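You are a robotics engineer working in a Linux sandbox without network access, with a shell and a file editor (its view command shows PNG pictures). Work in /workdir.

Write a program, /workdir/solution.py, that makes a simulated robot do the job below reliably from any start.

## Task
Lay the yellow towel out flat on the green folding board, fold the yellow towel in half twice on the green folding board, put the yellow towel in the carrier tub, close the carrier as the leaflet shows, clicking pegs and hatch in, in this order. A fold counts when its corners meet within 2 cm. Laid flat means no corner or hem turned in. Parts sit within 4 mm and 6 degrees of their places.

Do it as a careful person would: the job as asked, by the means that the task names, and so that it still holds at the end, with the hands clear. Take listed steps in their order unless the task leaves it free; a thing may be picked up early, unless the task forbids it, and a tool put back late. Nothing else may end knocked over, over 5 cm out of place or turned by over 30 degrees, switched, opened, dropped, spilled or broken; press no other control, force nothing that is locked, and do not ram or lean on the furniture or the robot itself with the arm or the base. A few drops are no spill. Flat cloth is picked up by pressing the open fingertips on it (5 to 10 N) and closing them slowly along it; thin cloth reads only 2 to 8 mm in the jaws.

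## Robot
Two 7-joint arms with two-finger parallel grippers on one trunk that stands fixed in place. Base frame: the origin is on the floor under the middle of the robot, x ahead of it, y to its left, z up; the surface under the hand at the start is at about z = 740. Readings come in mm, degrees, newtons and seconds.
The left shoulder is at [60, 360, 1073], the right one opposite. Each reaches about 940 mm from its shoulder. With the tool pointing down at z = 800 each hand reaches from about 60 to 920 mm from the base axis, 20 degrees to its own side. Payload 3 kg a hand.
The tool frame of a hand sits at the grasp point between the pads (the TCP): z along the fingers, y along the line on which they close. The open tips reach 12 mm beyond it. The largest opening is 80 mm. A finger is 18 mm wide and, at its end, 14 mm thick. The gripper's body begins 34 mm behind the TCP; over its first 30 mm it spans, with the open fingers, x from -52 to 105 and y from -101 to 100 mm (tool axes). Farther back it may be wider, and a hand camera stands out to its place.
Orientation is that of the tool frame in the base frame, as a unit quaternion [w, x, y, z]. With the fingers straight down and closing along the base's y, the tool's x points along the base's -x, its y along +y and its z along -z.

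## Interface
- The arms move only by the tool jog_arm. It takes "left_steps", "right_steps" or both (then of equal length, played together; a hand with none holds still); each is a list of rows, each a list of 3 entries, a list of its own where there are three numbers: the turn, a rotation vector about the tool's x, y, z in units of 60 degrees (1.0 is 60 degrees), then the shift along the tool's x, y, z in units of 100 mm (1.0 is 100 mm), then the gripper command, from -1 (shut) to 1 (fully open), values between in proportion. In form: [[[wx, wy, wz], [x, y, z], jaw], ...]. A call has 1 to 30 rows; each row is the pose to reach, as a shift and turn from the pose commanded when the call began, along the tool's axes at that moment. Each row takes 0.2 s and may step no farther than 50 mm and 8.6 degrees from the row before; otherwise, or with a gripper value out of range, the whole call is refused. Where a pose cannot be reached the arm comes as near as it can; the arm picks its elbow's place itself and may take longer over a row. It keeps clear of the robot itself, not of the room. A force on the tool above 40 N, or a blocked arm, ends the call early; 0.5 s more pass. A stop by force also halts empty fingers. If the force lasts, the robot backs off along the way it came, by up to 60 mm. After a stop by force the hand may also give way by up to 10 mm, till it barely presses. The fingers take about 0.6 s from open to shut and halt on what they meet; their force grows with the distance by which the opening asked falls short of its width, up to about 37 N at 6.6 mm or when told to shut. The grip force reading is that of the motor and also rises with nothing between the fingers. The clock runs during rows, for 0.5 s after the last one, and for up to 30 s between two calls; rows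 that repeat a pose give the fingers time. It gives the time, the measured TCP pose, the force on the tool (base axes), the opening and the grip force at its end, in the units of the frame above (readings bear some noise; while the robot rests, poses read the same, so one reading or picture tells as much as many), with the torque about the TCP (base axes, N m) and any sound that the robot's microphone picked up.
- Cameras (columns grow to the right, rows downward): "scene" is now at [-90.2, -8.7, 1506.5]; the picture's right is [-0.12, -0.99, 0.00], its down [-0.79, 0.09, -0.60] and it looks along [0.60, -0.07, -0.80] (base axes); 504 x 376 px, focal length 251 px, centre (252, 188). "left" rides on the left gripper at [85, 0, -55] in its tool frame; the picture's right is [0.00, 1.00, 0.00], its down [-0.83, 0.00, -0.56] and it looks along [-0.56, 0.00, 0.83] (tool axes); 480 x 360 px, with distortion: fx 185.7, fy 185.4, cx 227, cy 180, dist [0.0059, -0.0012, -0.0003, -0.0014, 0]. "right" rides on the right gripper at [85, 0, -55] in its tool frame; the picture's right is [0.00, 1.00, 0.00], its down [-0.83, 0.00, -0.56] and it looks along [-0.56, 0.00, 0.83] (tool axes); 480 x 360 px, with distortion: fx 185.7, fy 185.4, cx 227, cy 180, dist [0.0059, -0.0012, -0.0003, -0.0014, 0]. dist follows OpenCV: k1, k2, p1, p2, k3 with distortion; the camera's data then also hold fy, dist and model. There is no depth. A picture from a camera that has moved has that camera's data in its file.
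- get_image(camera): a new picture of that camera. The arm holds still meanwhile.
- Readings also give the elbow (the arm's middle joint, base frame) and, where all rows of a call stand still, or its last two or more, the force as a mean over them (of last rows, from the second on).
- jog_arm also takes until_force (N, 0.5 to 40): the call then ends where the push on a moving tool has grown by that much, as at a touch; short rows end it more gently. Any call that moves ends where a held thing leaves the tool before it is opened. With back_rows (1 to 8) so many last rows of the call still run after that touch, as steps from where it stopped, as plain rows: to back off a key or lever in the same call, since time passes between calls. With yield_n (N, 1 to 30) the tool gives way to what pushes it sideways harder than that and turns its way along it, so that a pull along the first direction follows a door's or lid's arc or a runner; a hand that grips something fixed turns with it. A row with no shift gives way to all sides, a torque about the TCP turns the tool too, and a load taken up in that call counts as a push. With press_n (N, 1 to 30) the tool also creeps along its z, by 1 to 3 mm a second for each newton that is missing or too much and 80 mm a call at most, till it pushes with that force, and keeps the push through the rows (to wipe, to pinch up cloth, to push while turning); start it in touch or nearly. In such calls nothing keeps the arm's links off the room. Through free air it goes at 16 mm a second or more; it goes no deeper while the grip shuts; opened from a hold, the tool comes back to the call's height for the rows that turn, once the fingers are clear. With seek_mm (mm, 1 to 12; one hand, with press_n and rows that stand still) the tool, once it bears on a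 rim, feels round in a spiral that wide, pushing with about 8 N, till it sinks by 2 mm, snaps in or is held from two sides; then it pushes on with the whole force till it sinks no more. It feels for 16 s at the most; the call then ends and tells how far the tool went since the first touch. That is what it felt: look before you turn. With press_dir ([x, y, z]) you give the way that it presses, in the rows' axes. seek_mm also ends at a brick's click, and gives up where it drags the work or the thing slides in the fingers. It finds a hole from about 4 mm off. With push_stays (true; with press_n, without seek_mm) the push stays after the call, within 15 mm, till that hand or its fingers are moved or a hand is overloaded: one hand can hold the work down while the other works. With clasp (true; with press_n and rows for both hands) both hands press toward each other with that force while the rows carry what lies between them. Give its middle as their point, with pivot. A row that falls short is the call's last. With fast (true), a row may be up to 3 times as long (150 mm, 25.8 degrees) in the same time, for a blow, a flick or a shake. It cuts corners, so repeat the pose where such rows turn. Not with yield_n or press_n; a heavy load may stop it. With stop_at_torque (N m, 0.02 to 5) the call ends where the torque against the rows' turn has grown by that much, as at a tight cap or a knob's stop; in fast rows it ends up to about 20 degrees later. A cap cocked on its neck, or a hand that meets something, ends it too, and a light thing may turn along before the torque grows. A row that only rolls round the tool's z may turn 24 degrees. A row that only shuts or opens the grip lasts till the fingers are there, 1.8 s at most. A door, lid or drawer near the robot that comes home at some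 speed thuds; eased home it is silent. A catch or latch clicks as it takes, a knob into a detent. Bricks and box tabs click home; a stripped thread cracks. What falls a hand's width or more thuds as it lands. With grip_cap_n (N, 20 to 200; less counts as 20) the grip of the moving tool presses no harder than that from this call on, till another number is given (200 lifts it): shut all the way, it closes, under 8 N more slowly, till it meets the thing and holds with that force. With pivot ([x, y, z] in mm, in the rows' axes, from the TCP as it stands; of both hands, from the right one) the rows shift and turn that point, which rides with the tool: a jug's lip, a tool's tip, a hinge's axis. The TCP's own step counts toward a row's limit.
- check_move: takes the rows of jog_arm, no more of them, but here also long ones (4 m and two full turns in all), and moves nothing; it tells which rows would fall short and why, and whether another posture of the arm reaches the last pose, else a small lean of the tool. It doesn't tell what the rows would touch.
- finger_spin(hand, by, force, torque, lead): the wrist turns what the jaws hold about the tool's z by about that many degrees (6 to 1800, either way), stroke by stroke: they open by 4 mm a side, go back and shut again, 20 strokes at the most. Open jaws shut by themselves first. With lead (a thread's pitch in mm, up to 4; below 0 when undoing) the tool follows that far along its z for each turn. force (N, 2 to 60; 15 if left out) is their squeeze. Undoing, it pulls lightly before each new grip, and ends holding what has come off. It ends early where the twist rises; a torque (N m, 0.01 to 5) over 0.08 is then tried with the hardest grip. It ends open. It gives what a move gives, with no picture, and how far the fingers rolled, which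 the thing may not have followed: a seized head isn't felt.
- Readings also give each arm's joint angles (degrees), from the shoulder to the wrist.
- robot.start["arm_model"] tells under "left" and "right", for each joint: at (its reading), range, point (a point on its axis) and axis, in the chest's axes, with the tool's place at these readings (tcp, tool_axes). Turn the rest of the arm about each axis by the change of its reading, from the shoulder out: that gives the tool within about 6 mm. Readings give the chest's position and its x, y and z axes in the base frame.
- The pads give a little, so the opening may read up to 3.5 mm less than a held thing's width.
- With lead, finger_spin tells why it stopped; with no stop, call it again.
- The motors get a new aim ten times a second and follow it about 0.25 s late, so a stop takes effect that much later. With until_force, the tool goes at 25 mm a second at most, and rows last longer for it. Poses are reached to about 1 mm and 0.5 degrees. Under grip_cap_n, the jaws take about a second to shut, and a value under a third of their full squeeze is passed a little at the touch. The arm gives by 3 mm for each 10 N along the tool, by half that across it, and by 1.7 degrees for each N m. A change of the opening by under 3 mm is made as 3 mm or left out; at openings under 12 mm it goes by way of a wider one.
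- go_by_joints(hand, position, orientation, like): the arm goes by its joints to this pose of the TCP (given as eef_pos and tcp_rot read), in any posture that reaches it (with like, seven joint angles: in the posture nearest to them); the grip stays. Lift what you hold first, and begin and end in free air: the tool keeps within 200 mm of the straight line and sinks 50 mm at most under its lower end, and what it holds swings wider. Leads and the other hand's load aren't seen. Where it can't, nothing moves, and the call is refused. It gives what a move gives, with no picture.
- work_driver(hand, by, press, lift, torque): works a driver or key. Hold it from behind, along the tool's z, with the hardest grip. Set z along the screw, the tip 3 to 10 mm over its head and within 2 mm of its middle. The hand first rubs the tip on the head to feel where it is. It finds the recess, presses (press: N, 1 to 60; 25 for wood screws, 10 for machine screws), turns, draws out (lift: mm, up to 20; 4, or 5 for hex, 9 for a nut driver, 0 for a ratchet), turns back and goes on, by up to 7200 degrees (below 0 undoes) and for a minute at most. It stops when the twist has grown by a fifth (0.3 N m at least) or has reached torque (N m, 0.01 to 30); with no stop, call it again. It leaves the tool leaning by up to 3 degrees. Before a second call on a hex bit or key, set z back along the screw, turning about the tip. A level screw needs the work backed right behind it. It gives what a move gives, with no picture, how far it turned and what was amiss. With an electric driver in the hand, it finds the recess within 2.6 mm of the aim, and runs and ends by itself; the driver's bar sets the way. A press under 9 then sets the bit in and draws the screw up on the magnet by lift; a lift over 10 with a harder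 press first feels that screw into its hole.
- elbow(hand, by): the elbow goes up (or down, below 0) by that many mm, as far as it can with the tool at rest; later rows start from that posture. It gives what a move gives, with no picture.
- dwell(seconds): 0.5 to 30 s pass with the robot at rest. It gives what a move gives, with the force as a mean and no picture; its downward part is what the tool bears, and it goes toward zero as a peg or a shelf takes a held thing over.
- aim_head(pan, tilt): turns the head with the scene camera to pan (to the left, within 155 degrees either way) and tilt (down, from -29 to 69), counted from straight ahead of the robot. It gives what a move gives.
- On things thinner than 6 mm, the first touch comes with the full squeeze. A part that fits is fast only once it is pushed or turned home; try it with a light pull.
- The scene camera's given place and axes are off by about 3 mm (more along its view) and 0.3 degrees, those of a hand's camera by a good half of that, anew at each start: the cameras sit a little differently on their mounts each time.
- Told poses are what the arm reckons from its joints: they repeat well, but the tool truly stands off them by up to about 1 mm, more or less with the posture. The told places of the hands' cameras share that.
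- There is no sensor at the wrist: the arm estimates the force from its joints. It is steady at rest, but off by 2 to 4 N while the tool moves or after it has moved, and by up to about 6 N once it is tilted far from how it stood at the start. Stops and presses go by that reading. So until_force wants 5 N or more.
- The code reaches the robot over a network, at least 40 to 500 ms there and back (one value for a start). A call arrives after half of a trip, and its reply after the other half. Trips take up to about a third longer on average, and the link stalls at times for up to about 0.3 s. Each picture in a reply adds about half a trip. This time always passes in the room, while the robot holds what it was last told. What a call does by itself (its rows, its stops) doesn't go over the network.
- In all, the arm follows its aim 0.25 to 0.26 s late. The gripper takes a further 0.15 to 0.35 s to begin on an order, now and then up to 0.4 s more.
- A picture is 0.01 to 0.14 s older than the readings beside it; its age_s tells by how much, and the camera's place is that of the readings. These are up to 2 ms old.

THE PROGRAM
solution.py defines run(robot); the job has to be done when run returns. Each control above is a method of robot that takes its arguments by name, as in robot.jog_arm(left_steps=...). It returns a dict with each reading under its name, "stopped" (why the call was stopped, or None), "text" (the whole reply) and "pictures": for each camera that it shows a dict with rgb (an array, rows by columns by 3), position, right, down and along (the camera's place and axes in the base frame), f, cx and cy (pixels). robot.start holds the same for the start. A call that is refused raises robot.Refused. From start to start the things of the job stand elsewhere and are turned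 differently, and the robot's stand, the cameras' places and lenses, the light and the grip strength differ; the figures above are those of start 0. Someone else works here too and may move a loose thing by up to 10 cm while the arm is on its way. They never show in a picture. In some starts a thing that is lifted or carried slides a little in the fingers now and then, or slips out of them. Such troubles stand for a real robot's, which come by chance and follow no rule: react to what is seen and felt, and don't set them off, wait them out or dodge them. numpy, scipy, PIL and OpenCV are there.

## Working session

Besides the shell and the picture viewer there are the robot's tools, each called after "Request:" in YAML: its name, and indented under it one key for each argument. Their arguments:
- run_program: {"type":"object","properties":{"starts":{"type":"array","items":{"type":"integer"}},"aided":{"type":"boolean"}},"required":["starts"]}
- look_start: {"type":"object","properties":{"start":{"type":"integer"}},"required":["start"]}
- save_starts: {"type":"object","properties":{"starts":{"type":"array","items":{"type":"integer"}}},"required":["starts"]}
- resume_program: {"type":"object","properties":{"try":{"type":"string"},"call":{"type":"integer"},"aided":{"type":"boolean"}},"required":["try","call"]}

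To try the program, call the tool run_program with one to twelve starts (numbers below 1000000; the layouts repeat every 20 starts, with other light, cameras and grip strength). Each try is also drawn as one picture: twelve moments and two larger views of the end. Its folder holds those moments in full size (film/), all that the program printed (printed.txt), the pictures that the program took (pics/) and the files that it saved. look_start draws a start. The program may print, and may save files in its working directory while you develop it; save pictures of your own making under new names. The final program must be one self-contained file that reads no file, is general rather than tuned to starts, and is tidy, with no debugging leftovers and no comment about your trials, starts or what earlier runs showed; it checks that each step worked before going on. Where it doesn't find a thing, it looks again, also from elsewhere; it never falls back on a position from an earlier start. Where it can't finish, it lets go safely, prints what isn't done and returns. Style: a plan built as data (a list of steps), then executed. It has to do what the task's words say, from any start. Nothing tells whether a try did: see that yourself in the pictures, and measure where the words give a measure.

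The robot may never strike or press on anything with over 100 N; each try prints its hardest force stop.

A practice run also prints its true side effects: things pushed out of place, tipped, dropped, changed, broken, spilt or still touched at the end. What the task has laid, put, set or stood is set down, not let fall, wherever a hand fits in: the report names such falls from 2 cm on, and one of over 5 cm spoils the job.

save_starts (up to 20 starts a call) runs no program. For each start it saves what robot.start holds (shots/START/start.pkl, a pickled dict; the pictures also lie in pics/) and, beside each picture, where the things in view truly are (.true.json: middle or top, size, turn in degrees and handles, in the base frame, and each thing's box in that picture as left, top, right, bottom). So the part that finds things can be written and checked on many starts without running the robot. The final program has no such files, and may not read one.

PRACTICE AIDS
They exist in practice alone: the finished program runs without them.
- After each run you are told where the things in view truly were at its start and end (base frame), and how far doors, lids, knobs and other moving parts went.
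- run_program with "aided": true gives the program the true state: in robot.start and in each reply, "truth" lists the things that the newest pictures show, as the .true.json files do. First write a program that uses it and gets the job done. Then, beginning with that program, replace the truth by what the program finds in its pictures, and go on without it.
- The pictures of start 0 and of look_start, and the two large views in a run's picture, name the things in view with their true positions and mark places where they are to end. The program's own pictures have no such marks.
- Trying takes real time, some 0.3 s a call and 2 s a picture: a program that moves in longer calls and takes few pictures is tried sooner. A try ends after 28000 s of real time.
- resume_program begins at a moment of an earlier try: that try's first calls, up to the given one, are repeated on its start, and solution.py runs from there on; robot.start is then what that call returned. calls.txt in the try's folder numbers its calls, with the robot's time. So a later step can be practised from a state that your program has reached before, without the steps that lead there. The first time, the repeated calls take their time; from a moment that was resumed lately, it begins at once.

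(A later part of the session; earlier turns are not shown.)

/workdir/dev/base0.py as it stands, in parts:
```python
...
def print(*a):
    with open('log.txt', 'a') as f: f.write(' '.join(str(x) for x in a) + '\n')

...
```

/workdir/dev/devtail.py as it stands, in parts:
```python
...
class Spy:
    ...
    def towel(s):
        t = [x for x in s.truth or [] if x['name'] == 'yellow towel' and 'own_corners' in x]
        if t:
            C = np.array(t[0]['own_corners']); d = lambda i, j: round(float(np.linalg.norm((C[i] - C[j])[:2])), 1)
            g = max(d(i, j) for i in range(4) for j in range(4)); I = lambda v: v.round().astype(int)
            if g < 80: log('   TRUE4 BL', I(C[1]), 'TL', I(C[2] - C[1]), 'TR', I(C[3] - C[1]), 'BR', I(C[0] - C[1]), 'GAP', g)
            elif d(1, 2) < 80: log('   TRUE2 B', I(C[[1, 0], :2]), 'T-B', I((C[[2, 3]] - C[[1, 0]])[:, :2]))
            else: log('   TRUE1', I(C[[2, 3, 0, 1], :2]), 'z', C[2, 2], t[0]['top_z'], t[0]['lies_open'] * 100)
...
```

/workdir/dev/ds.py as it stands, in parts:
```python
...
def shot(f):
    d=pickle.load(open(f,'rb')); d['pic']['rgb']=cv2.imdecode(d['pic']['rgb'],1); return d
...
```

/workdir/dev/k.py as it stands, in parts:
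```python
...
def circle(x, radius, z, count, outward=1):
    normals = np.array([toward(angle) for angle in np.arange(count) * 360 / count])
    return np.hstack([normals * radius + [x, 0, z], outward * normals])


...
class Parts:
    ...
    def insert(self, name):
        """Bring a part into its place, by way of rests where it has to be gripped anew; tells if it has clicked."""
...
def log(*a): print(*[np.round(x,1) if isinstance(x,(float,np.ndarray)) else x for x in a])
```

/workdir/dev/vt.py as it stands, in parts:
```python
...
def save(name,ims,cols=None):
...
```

```bash
cd /workdir; ls runs/049_start109 | head -5; grep -E "^(==|TROUBLE|SHAPE|LAYERS|   TRUE|PULL|CORNER|FLAP|#[0-9]+ picture)" runs/049_start109/log.txt | cut -c1-200 | head -70; cat dev/t51.py; cat dev/t33.py; cat dev/t32.py
```

```text
calls.txt
film
film.png
log.txt
pics
== find the things 0
#4 picture scene
#6 picture left
#9 picture right
== lay the towel out flat on the board 9
#11 picture right
SHAPE [[306,16],[313,-191],[580,-185],[554,115]] len [208,267,302,267] blunt [2.8,1.1,1.5,1.2] hid 0.0 area 71.4
   TRUE1 [[393,-24],[312,-191],[570,-188],[553,116]] z 764.0 794.0 77.0
FLAP [394.7,-27.4,759.7] [296.1,117.9,759.7]
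#24 picture right
SHAPE [[297,115],[313,-191],[576,-190],[554,115]] len [306,263,305,257] blunt [1.,1.1,1.4,1.3] hid 0.0 area 79.3
   TRUE1 [[299,111],[313,-191],[570,-188],[553,116]] z 767.0 794.0 86.0
#35 picture right
SHAPE [[295,115],[313,-191],[576,-189],[554,116]] len [307,263,306,259] blunt [1.1,1.1,1.3,1.2] hid 0.0 area 79.3
   TRUE1 [[296,113],[313,-191],[570,-188],[553,116]] z 764.0 794.0 87.0
PULL 1 [-17.1,-49.3,0.]
#50 picture right
SHAPE [[296,115],[303,-219],[554,-241],[554,113]] len [334,252,354,259] blunt [1.1,1.2,1.2,1.2] hid 0.0 area 89.2
   TRUE1 [[296,113],[301,-217],[554,-239],[553,114]] z 764.0 782.0 98.0
CORNER 1 1 22.0
#66 picture right
SHAPE [[296,114],[305,-240],[555,-242],[554,112]] len [355,250,354,259] blunt [1.1,1.1,1.1,1.2] hid 0.0 area 90.3
   TRUE1 [[296,112],[304,-240],[555,-240],[553,114]] z 764.0 764.0 100.0
== fold the towel in half 66
== bring the corners of the first fold together 82
#91 picture right
SHAPE [[418,151],[433,-201],[570,-207],[550,159]] len [352,137,367,133] blunt [1.3,1.6,1.1,1.1] hid 0.0 area 49.9
   TRUE2 B [[428,141],[457,-215]] T-B [[-11,7],[-25,12]]
LAYERS [419.6,143.6] 0.0 9.0 [432.,-199.3] 0.0 7.0
#109 picture right
SHAPE [[430,160],[436,-197],[570,-206],[557,160]] len [356,134,366,128] blunt [1.2,1.6,1.1,1.3] hid 0.0 area 49.1
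   TRUE2 B [[431,142],[459,-211]] T-B [[-2,12],[-23,13]]
LAYERS [431.5,150.4] 0.0 9.8 [434.9,-195.1] 0.0 6.6
#126 picture right
SHAPE [[431,164],[436,-196],[570,-206],[558,160]] len [359,134,366,127] blunt [1.2,1.6,1.1,1.3] hid 0.0 area 49.0
   TRUE2 B [[431,142],[458,-208]] T-B [[-1,17],[-22,11]]
LAYERS [432.3,154.] 0.0 9.9 [433.8,-193.1] 0.0 6.6
#143 picture right
SHAPE [[432,168],[435,-190],[570,-206],[558,160]] len [358,136,366,126] blunt [1.2,1.8,1.1,1.5] hid 0.0 area 49.0
   TRUE2 B [[431,142],[458,-208]] T-B [[1,22],[-24,16]]
LAYERS [433.6,158.5] 0.0 10.0 [432.4,-186.8] 0.0 7.8
#160 picture right
SHAPE [[434,170],[437,-189],[569,-206],[557,161]] len [360,134,368,124] blunt [1.3,2.,1.1,1.5] hid 0.0 area 48.9
   TRUE2 B [[431,143],[458,-208]] T-B [[2,24],[-24,18]]
LAYERS [434.4,160.9] 0.0 10.1 [431.8,-184.] 0.0 8.5
#177 picture right
SHAPE [[435,172],[440,-190],[569,-207],[558,162]] len [362,130,369,123] blunt [1.2,2.1,1.1,1.5] hid 0.0 area 48.9
   TRUE2 B [[431,143],[458,-208]] T-B [[3,26],[-25,21]]
LAYERS [435.8,162.3] 0.0 9.8 [432.2,-182.3] 0.0 8.6
TROUBLE Trouble('the corners of the first fold do not meet') 
== lay the towel out flat on the board 189
#196 picture right
SHAPE [[437,174],[437,-190],[569,-207],[559,164]] len [364,133,371,123] blunt [1.3,2.,1.,1.5] hid 0.0 area 49.9
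   TRUE2 B [[431,143],[458,-208]] T-B [[5,28],[-26,23]]
FLAP [539.8,-141.3,759.7] [311.1,-216.9,759.7]
#214 picture right
SHAPE [[436,95],[330,-245],[458,-236],[533,16]] len [356,128,263,125] blunt [1.8,1.5,2.6,1.8] hid 11.8 area 40.9
   TRUE2 B [[441,91],[457,-210]] T-B [[-1,3],[-38,3]]
#216 picture right
SHAPE [[438,98],[326,-241],[451,-238],[537,20]] len [356,125,272,126] blunt [1.8,2.4,3.2,1.5] hid 0.0 area 42.5
   TRUE2 B [[441,91],[457,-210]] T-B [[-1,3],[-38,3]]
FLAP [372.,-200.5,759.7] [583.2,-222.7,759.7]
#234 picture right
SHAPE [[420,58],[424,-239],[574,-272],[536,23]] len [297,154,297,121] blunt [1.2,2.4,1.,2.6] hid 7.5 area 39.3
   TRUE2 B [[423,51],[530,-243]] T-B [[-3,4],[-104,19]]
#236 picture right
SHAPE [[419,59],[424,-240],[573,-272],[531,24]] len [299,153,298,118] blunt [1.1,2.5,1.1,3.] hid 0.0 area 38.9
   TRUE2 B [[423,51],[530,-243]] T-B [[-3,4],[-104,19]]
FLAP [420.5,30.1,759.7] [667.1,-11.,759.7]
#249 picture right
import sys, glob, re; sys.path.insert(0,'/workdir/dev')
import numpy as np, ds, pickle
import k
from k import *
class FakeRobot:
    def __init__(s): s.start=pickle.load(open('/workdir/shots/0/start.pkl','rb'))
    def get_image(s,camera): return {'pictures':{camera:s.cur['pic']}}
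def replay(run):
    R=FakeRobot(); H=Hands(R); E=Eyes(R,H)
    for f in sorted(glob.glob(f'/workdir/runs/{run}/shot*.pkl')):
        s=ds.shot(f); R.cur=s; H.reading=s['reading']
        yield int(f[-7:-4]), s, E.take(s['cam']), E
if __name__=='__main__':
    for run in sorted(glob.glob('/workdir/runs/'+sys.argv[1]+'*')):
        run=run.split('/')[-1]; out=[]; T={}
        for i,(n,s,pic,E) in enumerate(replay(run)):
            for t in s['truth'] or []:
                if 'centre' in t and 'block' in t['name']: T[t['name']]=t
            got=''
            for name in ['leaflet', 'peg-block', 'bottle-block', *list(HOMES)[1:],'board','tub','cover']:
                got+=name[0].upper() if E.find(pic,name) else '-'
            out.append(got)
            if i==2: break
        print(run,out,{k:np.round(v[:3,3]).astype(int).tolist() for k,v in E.things.items() if 'block' in k or k=='hatch'},[(k,t['centre']) for k,t in T.items()])
import sys, glob; sys.path.insert(0,'/workdir/dev')
import numpy as np, ds
run, names = sys.argv[1], sys.argv[2].split(',')
lo, hi = (int(sys.argv[3]), int(sys.argv[4])) if len(sys.argv) > 3 else (0, 9999)
for f in sorted(glob.glob(f'/workdir/runs/{run}/shot*.pkl')):
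    n = int(f[-7:-4])
    if not lo <= n <= hi: continue
    s = ds.shot(f); out = []
    for t in s['truth'] or []:
        if any(k in t['name'] for k in names) and ('centre' in t or 'top' in t):
            out.append(f"{t['name'].split()[-1]} {np.round(t.get('centre', t.get('top')), 1).tolist()} {t.get('yaw', t.get('turn'))}")
    h = s['cam'] if s['cam'] != 'scene' else 'left'
    print(n, s['cam'][0], s['reading'][h + '_eef_pos'], s['reading'][h + '_opening'], '|', '; '.join(out))
import glob,pickle,numpy as np,sys
for d in sorted(glob.glob('/workdir/runs/'+(sys.argv[1] if len(sys.argv)>1 else '')+'*')):
    seen={}; out=[]
    for f in sorted(glob.glob(d+'/shot*.pkl')):
        t=pickle.load(open(f,'rb')).get('truth') or []
        now={}
        for x in t:
            if 'centre' in x and x['name']!='yellow towel': now.setdefault(x['name'],[]).append(np.array(x['centre']))
        for n,cs in now.items():
            for c in cs:
                if n in seen and min(np.linalg.norm(c-o) for o in seen[n])>12 and (n!='cover peg' or len(seen[n])>1):
                    o=min(seen[n],key=lambda o:np.linalg.norm(c-o))
                    if abs(c[2]-o[2])<3 and np.linalg.norm(c-o)<130: out.append(f"{n.split()[-1]}@{f[-7:-4]}:{(c-o).astype(int).tolist()}")
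                if n not in seen or min(np.linalg.norm(c-o) for o in seen[n])>12: seen.setdefault(n,[]).append(c)
    if seen: print(d[14:],*out,end=' | ')
```

```bash
cd /workdir; cat dev/ds.py; cat dev/sv.py; ls dev | tr '\n' ' '; sed -n '/fold the towel in half 66/,/#91 pic/p' runs/049_start109/log.txt | cut -c1-190
```

```text
import glob, pickle, cv2, numpy as np
KINDS='scene survL survR leaflet towel tub peg1 peg2 bottle hatch cover1 cover2'.split()
def shot(f):
    d=pickle.load(open(f,'rb')); d['pic']['rgb']=cv2.imdecode(d['pic']['rgb'],1); return d
def dataset():
    for r in sorted(glob.glob('/workdir/runs/01[23]_start*')):
        yield int(r.split('start')[1]), dict(zip(KINDS,[shot(f) for f in sorted(glob.glob(r+'/shot*.pkl'))]))
def truth(D,name):
    out=[]
    for d in D.values():
        for x in d['truth'] or []:
            if x['name']==name and 'centre' in x and all(np.hypot(*np.subtract(x['centre'],y['centre'])[:2])>5 for y in out): out.append(x)
    return out
def hand_pose(d):
    import k
    h=d['cam']; r=d['reading']; w,x,y,z=r[h+'_tcp_rot']
    return k.frame(r[h+'_eef_pos'],k.Rotation.from_quat([x,y,z,w]).as_matrix()), r[h+'_opening']
#!/usr/bin/env python3
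"""sv.py cols scale run:shot ... -> v/a.png; hand pictures flipped"""
import sys, glob; sys.path.insert(0,'/workdir/dev')
import cv2, numpy as np, ds, vt
ims=[]
for a in sys.argv[3:]:
    r,ns=a.split(':')
    d=glob.glob(f'/workdir/runs/{r}')[0]; fs=sorted(glob.glob(d+'/shot*.pkl'))
    for n in ns.split(','):
        f=fs[int(n[1:])] if n[0]=='i' else f'{d}/shot{int(n):03d}.pkl'
        s=ds.shot(f); im=s['pic']['rgb']
        if s['cam']!='scene': im=im[::-1,::-1]
        im=cv2.resize(np.ascontiguousarray(im),None,fx=float(sys.argv[2]),fy=float(sys.argv[2]),interpolation=cv2.INTER_CUBIC)
        cv2.putText(im,f[-7:-4],(4,16),0,0.55,(255,0,0),2); ims.append(im)
vt.save('a',ims,int(sys.argv[1]))
NOTES.md base0.py build.sh d1.py d10.py d11.py d2.py d3.py d4.py d5.py d6.py d7.py d8.py d9.py devtail.py ds.py e1.py e2.py e3.py e4.py e5.py e6.py e7.py e8.py e9.py ed.py k.py last.sh lg.sh m1.py m2.py m3.py mont.py old_p6.txt old_p6_crease.txt old_p6_straddle.txt old_stow.txt p0_head.py p1_geometry.py p2_camera.py p3_arm.py p4_robot.py p5_find.py p6_towel.py p7_parts.py p8_plan.py sec.sh st.sh st2.sh sv.py t1.py t10.py t11.py t12.py t13.py t14.py t15.py t16.py t17.py t18.py t19.py t2.py t20.py t21.py t22.py t23.py t24.py t25.py t26.py t27.py t28.py t29.py t3.py t30.py t31.py t32.py t33.py t34.py t35.py t36.py t37.py t38.py t39.py t4.py t40.py t41.py t42.py t43.py t44.py t45.py t46.py t47.py t48.py t5.py t50.py t51.py t52.py t53.py t54.py t55.py t56.py t57.py t58.py t59.py t6.py t60.py t61.py t62.py t63.py t64.py t65.py t66.py t67.py t68.py t69.py t7.py t70.py t71.py t8.py t9.py tl.sh v1.py vt.py == fold the towel in half 66
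#67 t154 jog l [159.8,959.7,1079.9] F [4,0,0] op 43.9 g 0 J [-73,10,-8,104,2,66,-2]  
#68 t157 go_ l [566.4,566.1,983.8] F [3,0,-1] op 43.9 g 0 J [-20,6,-2,125,0,49,-27]  
#69 t160 go_ l [424.1,86.1,902.1] F [2,1,0] op 43.9 g 0 J [23,1,14,146,0,33,-53] like [36, 2, 1, 146, 0, 33, -53] 
#70 t161 jog l [425.5,84.7,816.6] F [1,1,1] op 43.9 g 0 J [24,15,11,145,-9,20,-47]  
#71 t163 jog r [475.1,-62.6,970.4] F [-2,1,3] op 43.9 g 0 J [38,9,-6,120,12,66,26]  
#72 t166 go_ r [342.1,-160.7,810.6] F [-2,0,2] op 43.9 g 0 J [-21,35,52,134,-22,72,0]  
#73 t168 go_ r [429.8,-213.1,1004.3] F [0,0,1] op 43.9 g 0 J [-83,62,112,146,-58,78,-25]  
#74 t170 jog r [428.5,-212.7,815.7] F [-1,-2,3] op 43.9 g 0 J [-69,61,78,149,-83,59,-16]  
#75 t172 jog l [426.,84.1,776.3] F [0,1,0] op 43.9 g 0 J [27,22,8,143,-12,15,-44]  
#75 t172 jog r [429.7,-213.,776.] F [-2,0,1] op 43.9 g 0 J [-65,63,70,146,-90,57,-13]  
#76 t174 jog l [426.5,84.,771.7] F [0,0,7] op 43.9 g 0 J [27,23,8,143,-13,14,-43]  {'press_n': 7}
#76 t174 jog r [429.9,-212.8,772.6] F [2,-1,6] op 43.9 g 0 J [-64,63,70,146,-90,57,-13]  {'press_n': 7}
#77 t177 jog l [426.6,83.5,772.1] F [1,0,3] op 14.9 g 1 J [27,23,8,143,-12,14,-44]  {'press_n': 7}
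#77 t177 jog r [431.1,-212.5,773.1] F [-2,0,5] op 14.9 g 1 J [-64,63,70,146,-90,57,-13]  {'press_n': 7}
    | stopped in row 8 (left hand): the held thing left the tool; the commanded pose is now the measured one
#78 t181 jog l [426.8,83.5,771.3] F [-1,-2,8] op 3.6 g 41 J [26,23,8,143,-13,14,-44]  {'press_n': 7}
#78 t181 jog r [429.5,-212.4,772.1] F [-1,-1,5] op 4.0 g 41 J [-64,63,70,146,-90,57,-13]  {'press_n': 7}
#79 t188 jog l [535.6,125.4,783.4] F [0,-1,2] op 3.6 g 41 J [18,28,7,130,-9,23,-56]  
#79 t188 jog r [540.7,-176.2,784.6] F [-4,0,4] op 4.0 g 41 J [-50,65,68,126,-80,58,-22]  
#80 t188 jog l [540.1,125.7,777.5] F [-1,-1,5] op 4.0 g 41 J [18,29,7,129,-10,22,-57]  
#80 t188 jog r [545.5,-175.9,779.5] F [-5,3,9] op 4.0 g 41 J [-49,65,68,125,-80,58,-22]  
#81 t192 jog l [539.7,126.,778.] F [2,0,0] op 35.6 g 0 J [18,29,7,129,-10,23,-57]  
#81 t192 jog r [544.7,-176.5,781.] F [-2,0,0] op 36.0 g 0 J [-50,65,68,125,-80,58,-22]  
#82 t194 jog l [540.,126.,845.8] F [1,0,-2] op 35.6 g 0 J [16,20,10,130,-7,30,-59]  
#82 t194 jog r [545.,-176.7,846.3] F [0,0,2] op 36.0 g 0 J [-54,61,76,128,-73,62,-25]  
== bring the corners of the first fold together 82
#83 t195 jog l [539.7,125.8,914.] F [0,1,-1] op 35.6 g 0 J [14,11,12,130,-4,39,-61]  
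#84 t197 go_ l [573.7,630.1,991.6] F [2,-2,-1] op 35.6 g 0 J [-32,11,4,117,-1,52,-31]  
#85 t199 go_ l [158.7,959.7,1080.3] F [2,0,-1] op 35.6 g 0 J [-74,10,-7,104,1,66,-2]  
#86 t201 jog r [545.2,-177.3,846.4] F [-2,1,2] op 79.9 g 0 J [-54,61,76,128,-73,62,-25]  
#87 t202 jog r [545.8,-176.9,948.6] F [-3,0,1] op 79.9 g 0 J [-61,56,90,127,-62,70,-29]  
#88 t205 go_ r [470.1,-133.9,813.1] F [-2,-2,3] op 79.9 g 0 J [-10,38,41,117,-25,71,-1]  
#89 t207 go_ r [524.2,-25.1,972.7] F [-2,-1,2] op 79.9 g 0 J [38,19,-6,106,12,71,27]  
#90 t208 jog r [524.9,-25.3,905.] F [-2,1,3] op 79.9 g 0 J [38,24,-5,108,13,63,25]  
#91 picture right
```

```bash
cd /workdir; for r in runs/04[59]_start*; do echo "$(basename $r): $(sed -n '/== bring the corners of the first/,/== make room/p' $r/log.txt | grep -E 'TRUE2|LAYERS' | sed -e 's/.*T-B //' -e 's/LAYERS \[[^]]*\] \([^ ]*\) \([^ ]*\) \[[^]]*\] \([^ ]*\) \([^ ]*\)/(\1 \2 | \3 \4)/' | tr '\n' ' ' | cut -c1-330)  ==> $(sed -n '/== bring the corners of the second/,/== put the towel/p' $r/log.txt | grep -o 'GAP.*' | tr '\n' ' ')"; done
```

```text
045_start101: [[-6,4],[-9,10]] (0.0 8.8 | 0.0 8.2) [[-1,8],[-7,13]] (0.0 11.4 | 0.0 11.3)   ==> GAP 23.1 
045_start103: [[-10,6],[-4,9]] (0.0 9.1 | 0.0 7.1) [[-2,11],[-3,12]] (0.0 9.4 | 0.0 11.3)   ==> GAP 12.7 
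045_start104: [[-12,7],[0,11]] (0.0 9.4 | 0.0 11.2) [[-8,8],[3,11]] (0.0 9.3 | 0.0 11.6)   ==> GAP 12.6 
045_start105: [[-6,7],[-4,10]] (0.0 9.3 | 0.0 8.7) [[0,11],[-1,12]] (0.0 9.6 | 0.0 11.8)   ==> GAP 13.6 
045_start106: [[-11,7],[-1,9]] (0.0 9.2 | 0.0 10.5) [[-4,8],[1,10]] (0.0 8.6 | 0.0 10.1)   ==> GAP 9.8 
045_start110: [[-11,5],[-3,6]] (0.0 9.2 | 0.0 6.0) [[-2,10],[0,11]] (0.0 9.7 | 0.0 10.7)   ==> GAP 13.6 
045_start82: [[-12,6],[-6,8]] (0.0 8.7 | 0.0 4.2) [[-3,14],[-5,14]] (0.0 9.3 | 0.0 9.3)   ==> GAP 13.5 GAP 11.7 
045_start88: [[-13,4],[-10,9]] (0.0 9.7 | 0.0 8.4) [[-6,8],[-9,13]] (0.0 9.8 | 0.0 11.7)   ==> GAP 11.7 GAP 12.8 
045_start92: [[-10,3],[-2,7]] (0.0 9.5 | 0.0 7.2) [[-1,8],[1,12]] (0.0 9.8 | 0.0 11.5)   ==> GAP 12.4 
045_start94: [[-12,5],[-2,8]] (0.0 9.4 | 0.0 8.1) [[-5,8],[1,12]] (0.0 9.9 | 0.0 11.2)   ==> GAP 15.7 
045_start97: [[-12,3],[-2,9]] (0.0 8.8 | 0.0 8.7) [[-5,8],[1,11]] (0.0 9.2 | 0.0 11.7)   ==> GAP 13.3 
045_start98: [[-13,5],[-7,9]] (0.0 9.4 | 0.0 8.1) [[-4,9],[-5,13]] (0.0 8.9 | 0.0 12.2)   ==> GAP 14.2 
049_start100: [[-7,3],[-1,3]] (0.0 9.1 | 0.0 4.9) [[7,10],[2,10]] (8.5 9.1 | 0.0 9.6)   ==> GAP 10.0 
049_start108: [[-8,7],[-6,8]] (0.0 9.5 | 0.0 9.4) [[1,11],[-2,11]] (0.0 10.1 | 0.0 11.6)   ==> GAP 8.1 
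049_start109: [[-11,7],[-25,12]] (0.0 9.0 | 0.0 7.0) [[-2,12],[-23,13]] (0.0 9.8 | 0.0 6.6) [[-1,17],[-22,11]] (0.0 9.9 | 0.0 6.6) [[1,22],[-24,16]] (0.0 10.0 | 0.0 7.8) [[2,24],[-24,18]] (0.0 10.1 | 0.0 8.5) [[3,26],[-25,21]] (0.0 9.8 | 0.0 8.6) [[5,28],[-26,23]] [[-1,3],[-38,3]] [[-1,3],[-38,3]] [[-3,4],[-104,19]] [[-3,4],[-104,19]] [[73,32  ==> 
049_start111: [[-8,5],[-3,7]] (0.0 8.5 | 0.0 7.0) [[1,10],[0,10]] (0.0 9.2 | 0.0 11.0)   ==> GAP 24.4 
049_start113: [[-12,3],[-7,10]] (0.0 8.8 | 0.0 9.1) [[-1,6],[-3,13]] (0.0 9.9 | 0.0 12.1)   ==> GAP 8.1 GAP 13.9 
049_start115: [[-4,6],[-3,9]] (0.0 8.9 | 0.0 8.4) [[9,9],[2,12]] (7.4 12.0 | 0.0 11.6)   ==> GAP 15.3 
049_start116: [[-5,5],[-2,6]] (0.0 9.0 | 0.0 6.5) [[6,10],[4,11]] (0.0 9.3 | 0.0 10.4)   ==> GAP 11.2 
049_start117: [[-10,5],[-6,11]] (0.0 8.9 | 0.0 11.3) [[1,6],[-3,12]] (0.0 8.8 | 0.0 12.1)   ==> GAP 10.0 
049_start118: [[-6,8],[-3,8]] (0.0 9.8 | 0.0 9.0) [[5,12],[0,11]] (7.1 9.2 | 0.0 11.6)   ==> GAP 11.2 
049_start119: [[-11,7],[-1,10]] (0.0 9.2 | 0.0 9.7) [[-1,10],[3,11]] (0.0 9.4 | 0.0 9.7)   ==> GAP 13.3 
049_start122: [[-8,6],[-8,10]] (0.0 9.5 | 0.0 9.6) [[1,9],[-3,12]] (0.0 10.2 | 0.0 12.2)   ==> GAP 11.2 
049_start127: [[-9,7],[-10,9]] (0.0 8.4 | 0.0 8.5) [[0,10],[-4,13]] (0.0 9.2 | 0.0 11.9)   ==> GAP 14.4 
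```

```bash
cd /workdir; sed -n '/== bring the corners of the first/,/== see that/p' runs/049_start111/log.txt | grep -E "^(==|TROUBLE|SHAPE|LAYERS|   TRUE|TOP|AIM|STOW|#[0-9]+ picture)" | cut -c1-200; cat dev/vt.py; cat dev/t66.py | head -40; cat dev/t70.py | head -40
```

```text
== bring the corners of the first fold together 104
#111 picture left
SHAPE [[444,203],[436,-155],[562,-165],[577,204]] len [358,127,369,133] blunt [1.3,1.3,0.9,0.9] hid 0.0 area 48.2
   TRUE2 B [[451,197],[437,-158]] T-B [[-8,5],[-3,7]]
LAYERS [444.7,196.4] 0.0 8.5 [433.6,-149.1] 0.0 7.0
#129 picture left
SHAPE [[457,210],[440,-155],[565,-163],[583,203]] len [365,125,367,126] blunt [1.2,1.2,1.,1.3] hid 0.0 area 47.6
   TRUE2 B [[454,197],[438,-157]] T-B [[1,10],[0,10]]
LAYERS [458.,202.4] 0.0 9.2 [438.4,-143.9] 0.0 11.0
== make room for the second fold 129
#134 picture right
#136 picture right
#138 picture right
#153 picture right
== fold the towel in half again 153
AIM [458.,202.4] 0.0 [457.2,189.4]
== bring the corners of the second fold together 163
#170 picture left
SHAPE [[462,204],[433,28],[560,21],[580,192]] len [179,128,173,119] blunt [1.9,1.7,1.6,1.6] hid 0.0 area 23.6
   TRUE4 BL [452,195,759] TL [-5,1,6] TR [14,16,11] BR [0,-4,19] GAP 24.4
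TOP [458.2,198.8,778.] 6.9 8.7 miss [-0.3,-4.3,0.]
== put the towel in the tub 170
#172 picture left
#175 picture left
SHAPE [[462,206],[434,27],[561,21],[582,189]] len [181,127,170,121] blunt [1.9,1.7,1.5,1.7] hid 0.0 area 23.7
   TRUE4 BL [452,195,759] TL [-5,1,6] TR [14,16,11] BR [0,-4,19] GAP 24.4
STOW 93.8 [531.9,259.8,867.8] [532.,350.8,777.] left 14.0
#182 picture left
   TRUE4 BL [477,180,759] TL [0,4,5] TR [-1,24,25] BR [1,4,29] GAP 24.0
#185 picture scene
#188 picture left
   TRUE4 BL [556,369,747] TL [9,-3,23] TR [23,-1,46] BR [2,-11,51] GAP 23.3
#192 picture left
   TRUE4 BL [556,398,747] TL [2,11,2] TR [23,-4,8] BR [3,-5,17] GAP 25.8
== see that the towel lies in the tub 192
import json, cv2, numpy as np
def load(path):
    d=json.load(open(path[:-4]+'.json'))
    d={k:(np.array(v,float) if isinstance(v,list) else v) for k,v in d.items()}
    d['rgb']=cv2.imread(path)[...,::-1].copy()
    return d
def KD(p):
    return np.array([[p['f'],0,p['cx']],[0,p.get('fy',p['f']),p['cy']],[0,0,1.]]), np.array(p.get('dist',np.zeros(5)),float)
def proj(p,X):
    X=np.asarray(X,float); d=X-p['position']
    z=d@p['along']; x=d@p['right']/z; y=d@p['down']/z
    K,(k1,k2,p1,p2,k3)=KD(p); r2=x*x+y*y; g=1+r2*(k1+r2*(k2+r2*k3))
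    xd=x*g+2*p1*x*y+p2*(r2+2*x*x); yd=y*g+p1*(r2+2*y*y)+2*p2*x*y
    return np.stack([K[0,0]*xd+K[0,2],K[1,1]*yd+K[1,2]],-1)
def ray(p,uv):
    K,D=KD(p); n=cv2.undistortPoints(np.asarray(uv,float).reshape(-1,1,2),K,D).reshape(-1,2)
    return (n[:,:1]*p['right']+n[:,1:]*p['down']+p['along']).reshape(np.shape(uv)[:-1]+(3,))
def onz(p,uv,z):
    r=ray(p,uv); return p['position']+r*((z-p['position'][2])/r[...,2:])
def plane(p,o,a,b,ra,rb,res):
    """picture of the plane o + u a + v b; columns u in ra, rows v in rb"""
    u=np.arange(ra[0],ra[1],res); v=np.arange(rb[0],rb[1],res)
    X=np.array(o,float)+u[None,:,None]*np.array(a,float)+v[:,None,None]*np.array(b,float)
    m=proj(p,X).astype(np.float32)
    return cv2.remap(p['rgb'],m[...,0],m[...,1],cv2.INTER_CUBIC)
def top(p,c,z,w,h,res,grid=10):
    im=plane(p,[c[0],c[1],z],[0,-1,0],[-1,0,0],(-w,w),(-h,h),res).copy()
    return gridded(im,w,h,res,grid)
def gridded(im,w,h,res,grid):
    if grid:
        ov=im.copy()
        for k in range(-int(w//grid),int(w//grid)+1):
            x=int(round((k*grid+w)/res)); cv2.line(ov,(x,0),(x,9999),(255,0,0) if k==0 else (255,255,0) if k%5==0 else (0,255,255),1)
        for k in range(-int(h//grid),int(h//grid)+1):
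            y=int(round((k*grid+h)/res)); cv2.line(ov,(0,y),(9999,y),(255,0,0) if k==0 else (255,255,0) if k%5==0 else (0,255,255),1)
        im=cv2.addWeighted(im,0.7,ov,0.3,0)
    return im
def save(name,ims,cols=None):
    if not isinstance(ims,list): ims=[ims]
    cols=cols or len(ims)
    H=max(i.shape[0] for i in ims); W=max(i.shape[1] for i in ims); rows=(len(ims)+cols-1)//cols
    M=np.zeros((rows*H,cols*W,3),np.uint8)
    for k,i in enumerate(ims):
        if i.ndim==2: i=np.dstack([i]*3)
        M[k//cols*H:k//cols*H+i.shape[0],k%cols*W:k%cols*W+i.shape[1]]=i
    cv2.imwrite('/workdir/v/'+name+'.png',M[...,::-1])
def tri(obs):
    A=np.zeros((3,3));b=np.zeros(3)
    for p,uv in obs:
        r=ray(p,np.array(uv,float)); r/=np.linalg.norm(r); M=np.eye(3)-np.outer(r,r); A+=M; b+=M@p['position']
    return np.linalg.solve(A,b)
import sys; sys.path.insert(0,'/workdir/dev')
from t51 import *
# replay with truth-initialised knowledge: report bottle / cover fits in given shots
for spec in sys.argv[2:]:
    run,nn=spec.split(':'); nn=[int(x) for x in nn.split(',')]
    for n,s,pic,E in replay(run):
        if n in nn:
            T={t['name']:t for t in s['truth'] or [] if 'centre' in t}
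            print(run,n,s['cam'],pic.position.round(), {k:(v['centre'],{a:b for a,b in v.items() if a not in('name','centre','box','size')}) for k,v in T.items() if sys.argv[1] in k})
from k import *
exec(open('devtail.py').read().split("MODEL = ")[1].split('\n')[0].join(['MODEL = ','']))
arm=Arm(MODEL['left'],frame([0,0.1,1073.1]))
for name,cov,js in (('88',level(447,427,793,0),[[-81,34,79,122,104,16,-35],[-102,26,99,141,123,-6,-3],[-120,20,117,160,141,-29,31]]),
   ('97',level(451,329,793,0),[[-54,-3,30,127,-71,13,-82],[-52,-11,38,146,-106,-6,-62],[-50,-18,44,164,-142,-24,-41]])):
    boxes=[box(cov,*c) for c in SHAPES['cover']]
    print(name)
    for a,b in zip(js,js[1:]):
        P=arm.forward(np.linspace(a,b,13))[0]
        for p in P:
            tip_=carry(p,[0,0,32.])
            print(p[:3,3].round(), 'z',p[:3,2].round(2),'x',p[:3,0].round(2),'tip',tip_.round(), clearance(posed(np.array([[0,0,32.,3],[0,0,10,10]]),[p]),boxes).round(), clearance(posed(hand_balls(20),[p]),boxes).round())
        print()
```

```bash
cd /workdir; for r in runs/04[59]_start*; do echo "$(basename $r | sed s/_start/:/) $(sed -n '/== bring the corners of the first/,/== make room/p' $r/log.txt | grep -E 'TRUE2' | tail -1 | sed -e 's/.*T-B //') $(sed -n '/== bring the corners of the second/,/== put the towel/p' $r/log.txt | grep -E 'TRUE4|TOP' | sed -e 's/.*\] TL/TL/' -e 's/TOP \[[^]]*\]/top/' | tr '\n' ' ') || $(grep TRUE4 $r/log.txt | tail -1 | sed -e 's/.*\] TL/TL/')"; done
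```

```text
045:101 [[-1,8],[-7,13]] TL [-2,7,8] TR [2,-8,12] BR [5,-15,20] GAP 23.1 top 4.5 21.3 miss [-5.,-1.,0.]  || TL [5,6,5] TR [-10,-4,12] BR [-20,-10,22] GAP 29.7
045:103 [[-2,11],[-3,12]] TL [-9,0,7] TR [0,9,13] BR [-2,-3,19] GAP 12.7 top 6.1 11.0 miss [-2.5,2.4,0.]  || TL [1,10,4] TR [11,5,10] BR [-2,3,17] GAP 13.2
045:104 [[-8,8],[3,11]] TL [-12,0,8] TR [0,4,13] BR [-5,-6,18] GAP 12.6 top 6.6 9.4 miss [-0.2,3.5,0.]  || TL [5,13,2] TR [7,4,14] BR [-3,3,24] GAP 13.9
045:105 [[0,11],[-1,12]] TL [-5,2,6] TR [6,10,13] BR [4,-1,18] GAP 13.6 top 6.5 11.5 miss [-2.7,0.1,0.]  || TL [1,11,1] TR [9,2,12] BR [-3,2,24] GAP 12.0
045:106 [[-4,8],[1,10]] TL [-8,2,6] TR [1,6,12] BR [-2,-3,18] GAP 9.8 top 7.4 10.3 miss [-3.4,-2.5,0.]  || TL [-1,11,4] TR [5,3,11] BR [-7,3,20] GAP 12.0
045:110 [[-2,10],[0,11]] TL [-8,0,6] TR [0,5,13] BR [-4,-8,18] GAP 13.6 top 6.3 12.1 miss [-1.,4.5,0.]  || TL [0,8,5] TR [5,3,11] BR [-5,1,17] GAP 10.2
045:82 [[-3,14],[-5,14]] TL [-8,4,5] TR [0,1,17] BR [1,-6,21] GAP 13.5 top 6.9 10.7 miss [-6.2,1.3,0.] TL [-11,4,5] TR [-4,1,17] BR [-8,-5,22] GAP 11.7 top 7.9 9.7 miss [2.1,0.2,0.]  || TL [7,6,5] TR [8,-7,13] BR [2,-12,18] GAP 18.7
045:88 [[-6,8],[-9,13]] TL [-9,1,6] TR [-6,4,12] BR [2,-3,19] GAP 11.7 top 6.5 6.1 miss [-7.1,-5.7,0.] TL [-12,-1,6] TR [-9,1,12] BR [-8,-10,18] GAP 12.8 top 6.2 11.9 miss [2.5,2.8,0.]  || TL [3,7,5] TR [1,8,17] BR [10,2,36] GAP 10.8
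045:92 [[-1,8],[1,12]] TL [-8,0,10] TR [-1,9,16] BR [-4,-3,21] GAP 12.4 top 7.6 11.1 miss [0.6,-1.4,0.]  || TL [0,10,4] TR [5,7,10] BR [-8,5,17] GAP 13.2
045:94 [[-5,8],[1,12]] TL [-10,0,5] TR [-2,8,12] BR [-9,-6,18] GAP 15.7 top 8.6 12.3 miss [2.1,-1.1,0.]  || TL [-1,12,2] TR [5,11,8] BR [-13,14,13] GAP 19.1
045:97 [[-5,8],[1,11]] TL [-9,0,6] TR [-1,9,12] BR [-4,-4,18] GAP 13.3 top 6.3 11.8 miss [0.9,-0.9,0.]  || TL [-2,10,1] TR [7,5,10] BR [-14,9,22] GAP 21.4
045:98 [[-4,9],[-5,13]] TL [-10,0,8] TR [1,9,13] BR [-1,-3,19] GAP 14.2 top 7.7 13.0 miss [-5.8,0.5,0.]  || TL [-1,11,5] TR [11,2,11] BR [-2,4,17] GAP 15.0
049:100 [[7,10],[2,10]] TL [-1,0,6] TR [3,-2,13] BR [-1,-10,19] GAP 10.0 top 6.2 9.2 miss [2.1,2.3,0.]  || TL [8,4,5] TR [1,8,10] BR [-10,11,16] GAP 19.3
049:108 [[1,11],[-2,11]] TL [-5,2,7] TR [-2,5,13] BR [-1,-3,18] GAP 8.1 top 6.8 6.7 miss [-1.,-4.5,0.]  || TL [2,7,5] TR [9,1,11] BR [3,-9,18] GAP 16.0
049:109 [[5,47],[-184,14]]  || 
049:111 [[1,10],[0,10]] TL [-5,1,6] TR [14,16,11] BR [0,-4,19] GAP 24.4 top 6.9 8.7 miss [-0.3,-4.3,0.]  || TL [2,11,2] TR [23,-4,8] BR [3,-5,17] GAP 25.8
049:113 [[-1,6],[-3,13]] TL [-8,1,11] TR [-2,6,16] BR [-2,-2,20] GAP 8.1 top 7.1 5.0 miss [-1.9,-5.8,0.] TL [-8,1,11] TR [-2,6,16] BR [-7,-7,20] GAP 13.9 top 8.8 12.6 miss [1.5,1.6,0.]  || TL [-1,12,6] TR [6,5,12] BR [-7,5,18] GAP 13.0
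049:115 [[9,9],[2,12]] TL [0,1,8] TR [9,-5,13] BR [3,-14,18] GAP 15.3 top 5.4 13.4 miss [-1.5,1.3,0.]  || TL [0,5,5] TR [-8,2,11] BR [-18,-2,22] GAP 19.3
049:116 [[6,10],[4,11]] TL [1,2,9] TR [9,2,14] BR [4,-8,18] GAP 11.2 top 6.0 8.6 miss [1.8,-1.2,0.]  || TL [5,5,5] TR [4,-1,11] BR [-2,-5,18] GAP 12.2
049:117 [[1,6],[-3,12]] TL [-4,2,7] TR [0,9,12] BR [0,-1,18] GAP 10.0 top 7.0 8.4 miss [-0.4,-4.6,0.]  || TL [4,4,5] TR [9,5,10] BR [1,-1,17] GAP 10.3
049:118 [[5,12],[0,11]] TL [-2,2,6] TR [1,5,12] BR [-4,-5,18] GAP 11.2 top 6.1 7.7 miss [4.3,-0.4,0.]  || TL [2,2,5] TR [5,2,11] BR [-3,0,17] GAP 8.2
049:119 [[-1,10],[3,11]] TL [-8,2,8] TR [5,5,14] BR [-3,-5,18] GAP 13.3 top 6.8 7.3 miss [0.7,-2.3,0.]  || TL [1,8,5] TR [6,-6,11] BR [-4,-7,18] GAP 15.8
049:122 [[1,9],[-3,12]] TL [-4,1,6] TR [2,0,12] BR [1,-9,18] GAP 11.2 top 6.1 12.1 miss [-0.4,0.8,0.]  || TL [4,2,5] TR [-4,6,10] BR [-14,4,18] GAP 18.1
049:127 [[0,10],[-4,13]] TL [-6,0,6] TR [6,8,12] BR [5,-4,18] GAP 14.4 top 6.6 12.6 miss [-3.4,3.8,0.]  || TL [1,10,2] TR [7,3,11] BR [-4,1,22] GAP 11.2
```

```bash
cd /workdir; cat > dev/zv.py <<'E'
#!/usr/bin/env python3
"""zv.py cols half res z run:shot:x:y ... -> v/a.png, rectified from above (ahead is up), true corners marked"""
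import sys, glob; sys.path.insert(0,'/workdir/dev')
import cv2, numpy as np, ds, vt
cols,half,res,z=int(sys.argv[1]),float(sys.argv[2]),float(sys.argv[3]),float(sys.argv[4]); ims=[]
for a in sys.argv[5:]:
    r,n,*c=a.split(':'); s=ds.shot(glob.glob(f'/workdir/runs/{r}')[0]+f'/shot{int(n):03d}.pkl'); p={k:(np.array(v,float) if k!='rgb' and k!='model' else v) for k,v in s['pic'].items()}
    C=np.array([x for x in s['truth'] if x['name']=='yellow towel' and 'own_corners' in x][0]['own_corners'])
    c=C[int(c[0]),:2]+[25,0] if len(c)==1 else np.array(c,float)
    im=vt.top(p,c,z,half,half,res,0)
    for i,q in enumerate(C):
        q=p['position']+(q-p['position'])*(z-p['position'][2])/(q[2]-p['position'][2])
        u=(int((c[1]-q[1]+half)/res),int((c[0]-q[0]+half)/res)); cv2.circle(im,u,3,[(255,0,0),(0,0,255),(0,255,255),(255,0,255)][i],1)
    cv2.putText(im,r[-3:]+':'+n,(4,16),0,0.5,(255,0,0),2); ims.append(im)
vt.save('a',ims,cols)
E
python3 dev/zv.py 4 65 0.4 765 049_start109:91:0 049_start109:109:0 049_start109:177:0 049_start111:129:0 049_start111:170:1 049_start109:91:1 049_start109:177:1 049_start111:129:1
```

```text
(no output)
```

View /workdir/v/a.png

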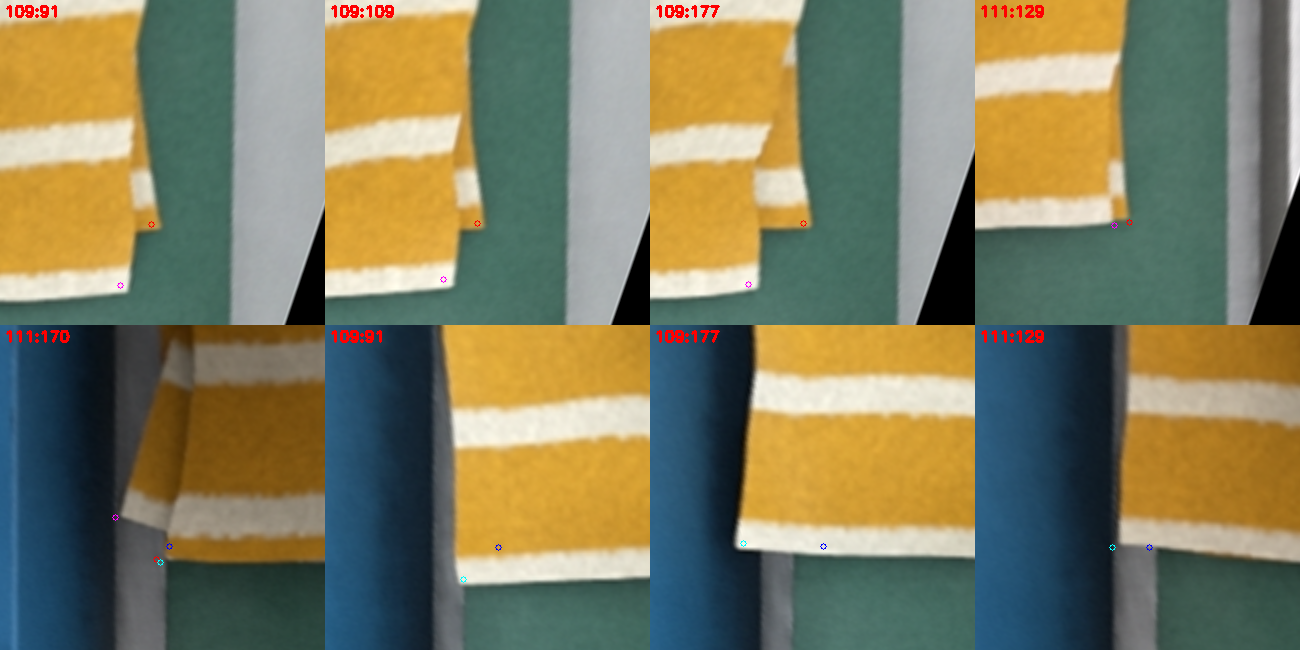

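```bash
cd /workdir; cat > dev/t72.py <<'E'
import glob,re,numpy as np
rows=[]
for r in sorted(glob.glob('/workdir/runs/0[34]*_start*')):
    try: L=open(r+'/log.txt').read().split('\n')
    except: continue
    i=[k for k,l in enumerate(L) if l.startswith('== fold the towel in half ') and 'again' not in l]
    if not i: continue
    i=i[0]; sh=[l for l in L[:i] if l.startswith('SHAPE')]; t2=[l for l in L[i:] if 'TRUE2' in l]; t1=[l for l in L[:i] if 'TRUE1' in l]
    if not sh or not t2 or not t1: continue
    ln=eval(re.search(r'len (\[.*?\])',sh[-1]).group(1)); tb=eval(t2[0].split('T-B ')[1]); C=np.array(eval(t1[-1].split()[1]))
    tl=np.linalg.norm(np.roll(C,-1,0)-C,axis=1).round().astype(int)
    stop=any('left the tool' in l or 'stopped' in l for l in L[i:L.index(t2[0])])
    print(r[14:].replace('_start',':'),ln[3],ln[1],tl[3],tl[1],'T-B',tb[0][0],tb[1][0],'y',tb[0][1],tb[1][1],'S' if stop else '',end=' | ')
E
python3 dev/t72.py
```

```text
034:40 254 249 255 250 T-B -8 -2 y 6 9  | 034:41 257 250 250 250 T-B -10 -5 y 2 7  | 034:42 257 250 254 250 T-B -10 -8 y 6 11 S | 034:43 256 249 249 248 T-B -6 -2 y 4 9  | 034:45 256 252 250 251 T-B -3 -3 y 2 8 S | 034:46 253 253 254 254 T-B -7 -1 y 6 9 S | 034:47 257 252 251 252 T-B -9 -3 y -1 6 S | 034:48 256 257 250 256 T-B -6 -2 y -1 9  | 034:49 255 250 250 249 T-B -8 23 y -3 1 S | 034:50 258 253 255 253 T-B -4 -1 y 3 5 S | 034:51 258 254 251 254 T-B -9 -3 y 3 9  | 034:64 256 251 251 249 T-B -2 -1 y 4 7  | 036:40 253 250 255 250 T-B 13 -4 y 11 13  | 036:41 257 257 251 257 T-B 18 -5 y 11 17 S | 036:42 257 249 255 250 T-B 18 -6 y 14 16  | 036:43 254 253 252 254 T-B 18 19 y 7 9  | 036:44 255 249 254 250 T-B 18 16 y 8 11  | 036:45 256 251 254 250 T-B 19 -1 y 13 14  | 036:53 256 252 255 252 T-B 15 15 y 7 9  | 036:54 256 250 254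 250 T-B -3 -4 y 7 10  | 037:40 254 257 255 257 T-B -12 -2 y 3 8 S | 037:42 259 250 257 251 T-B -12 -9 y 6 11  | 037:45 258 256 253 255 T-B -5 -5 y 7 11 S | 037:47 259 255 255 255 T-B -6 -2 y 3 9  | 037:48 258 256 252 256 T-B -5 -2 y 3 9  | 037:49 254 256 251 257 T-B -5 -4 y 4 8 S | 037:52 254 249 255 248 T-B -10 -3 y 7 8  | 037:53 258 255 255 254 T-B -7 -8 y 5 10 S | 037:55 256 250 256 249 T-B -5 -3 y 7 10 S | 037:56 256 257 255 257 T-B -7 -3 y 9 10 S | 037:57 257 256 254 256 T-B -13 -3 y 5 10  | 037:58 259 257 256 257 T-B -7 -7 y 9 12 S | 038:40 251 251 255 251 T-B -4 -2 y 5 6 S | 038:42 256 253 254 255 T-B -10 -8 y 5 8  | 038:45 257 252 255 250 T-B -10 -1 y 6 8 S | 038:47 258 256 256 256 T-B -11 -2 y 6 10 S | 038:48 258 252 255 251 T-B -4 2 y 3 2  | 038:49 255 252 254 253 T-B -11 -3 y 4 6  | 038:52 254 254 254 255 T-B -11 -3 y 5 9 S | 038:53 256 251 255 252 T-B -11 -8 y 5 9 S | 038:55 255 250 255 251 T-B -9 -2 y 5 10 S | 038:56 256 256 255 255 T-B -10 -1 y 7 11  | 038:57 257 257 253 256 T-B -11 -2 y 5 11 S | 038:58 258 252 256 252 T-B -11 -7 y 4 11  | 039:40 253 252 255 251 T-B -5 -3 y 7 7 S | 039:41 256 256 256 256 T-B -6 -4 y 7 10  | 039:42 258 249 256 251 T-B -12 -10 y 4 11  | 039:43 257 253 256 250 T-B -10 -2 y 5 7  | 039:44 255 251 254 251 T-B -4 1 y 6 9 S | 039:45 258 252 256 250 T-B -14 2 y 7 6  | 039:46 254 250 254 251 T-B -13 -3 y 4 9  | 039:47 258 255 256 256 T-B -10 0 y 7 11  | 039:48 258 257 255 257 T-B -5 -2 y 9 10  | 039:49 257 251 256 251 T-B -7 -2 y 8 8  | 039:50 257 250 255 252 T-B -10 -3 y 4 8  | 039:51 258 253 255 252 T-B -5 -2 y 7 9  | 040:60 250 251 255 252 T-B -6 -3 y 6 8 S | 040:67 257 252 256 252 T-B -9 -3 y 5 6 S | 040:68 256 251 255 251 T-B -6 -4 y 6 8  | 040:69 254 252 253 252 T-B -12 -1 y 1 7 S | 040:71 257 256 254 258 T-B -6 -2 y 7 10 S |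 040:72 261 254 252 254 T-B -11 -4 y 2 7 S | 040:73 255 252 255 252 T-B -3 -1 y 8 10 S | 040:74 258 253 256 253 T-B -8 -4 y 6 9  | 040:77 257 250 255 250 T-B -12 -6 y 7 10  | 040:78 256 250 254 250 T-B -7 -3 y 8 7 S | 040:85 255 250 253 251 T-B -11 -2 y 4 6  | 041:60 251 252 256 252 T-B -3 -2 y 8 9  | 041:61 257 256 255 255 T-B -13 -6 y 8 12  | 041:62 258 257 254 259 T-B -6 -2 y 6 8 S | 041:63 259 252 256 252 T-B -8 -3 y 6 8  | 041:64 257 251 256 251 T-B -14 -2 y 5 9 S | 041:65 257 252 255 251 T-B -9 -6 y 6 8  | 041:66 258 252 256 252 T-B -7 -4 y 7 8  | 041:67 258 252 256 251 T-B 8 -3 y 10 9  | 041:68 256 251 255 251 T-B -6 -10 y 6 10  | 041:69 253 251 253 251 T-B -7 -4 y 5 8  | 041:70 257 249 256 249 T-B -12 -3 y 5 8  | 041:71 257 249 255 252 T-B -5 -14 y 8 11  | 042:72 257 258 252 256 T-B -9 -5 y 5 11  | 042:73 254 252 254 250 T-B 10 -5 y 9 12 S | 042:74 257 251 255 250 T-B -12 -5 y 6 9 S | 042:75 254 251 255 249 T-B -11 -6 y 4 9  | 042:76 257 253 256 252 T-B -5 -4 y 6 8  | 042:77 257 255 255 256 T-B -8 -4 y 7 10  | 042:78 255 250 254 250 T-B -5 -10 y 8 10 S | 042:79 258 256 256 256 T-B -10 -2 y 5 10 S | 042:80 256 250 254 249 T-B -6 -3 y 6 9  | 042:81 258 258 255 257 T-B -12 -4 y 8 12  | 042:83 258 256 253 256 T-B -5 -7 y 5 10 S | 042:86 257 251 256 251 T-B -12 -5 y 5 7 S | 045:101 255 250 255 250 T-B -6 -9 y 4 10  | 045:103 258 251 254 250 T-B -10 -4 y 6 9 S | 045:104 258 257 255 255 T-B -12 0 y 7 11 S | 045:105 260 256 257 257 T-B -6 -4 y 7 10 S | 045:106 257 250 256 252 T-B -11 -1 y 7 9  | 045:110 257 252 255 253 T-B -11 -3 y 5 6  | 045:82 257 252 255 253 T-B -12 -6 y 6 8  | 045:88 256 251 255 250 T-B -13 -10 y 4 9  | 045:92 256 258 252 256 T-B -10 -2 y 3 7  | 045:94 257 250 255 249 T-B -12 -2 y 5 8  | 045:97 255 253 254 251 T-B -12 -2 y 3 9 S | 045:98 258 251 255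 251 T-B -13 -7 y 5 9  | 049:100 255 252 258 252 T-B -7 -1 y 3 3  | 049:108 256 250 255 250 T-B -8 -6 y 7 8  | 049:109 259 250 257 251 T-B -11 -25 y 7 12 S | 049:111 257 253 255 251 T-B -8 -3 y 5 7  | 049:113 259 255 253 255 T-B -12 -7 y 3 10  | 049:115 254 249 255 249 T-B -4 -3 y 6 9 S | 049:116 257 253 256 252 T-B -5 -2 y 5 6  | 049:117 258 256 255 255 T-B -10 -6 y 5 11  | 049:118 257 250 255 250 T-B -6 -3 y 8 8  | 049:119 257 252 255 251 T-B -11 -1 y 7 10 S | 049:122 257 249 255 250 T-B -8 -8 y 6 10 S | 049:127 258 250 255 250 T-B -9 -10 y 7 9  | 
```

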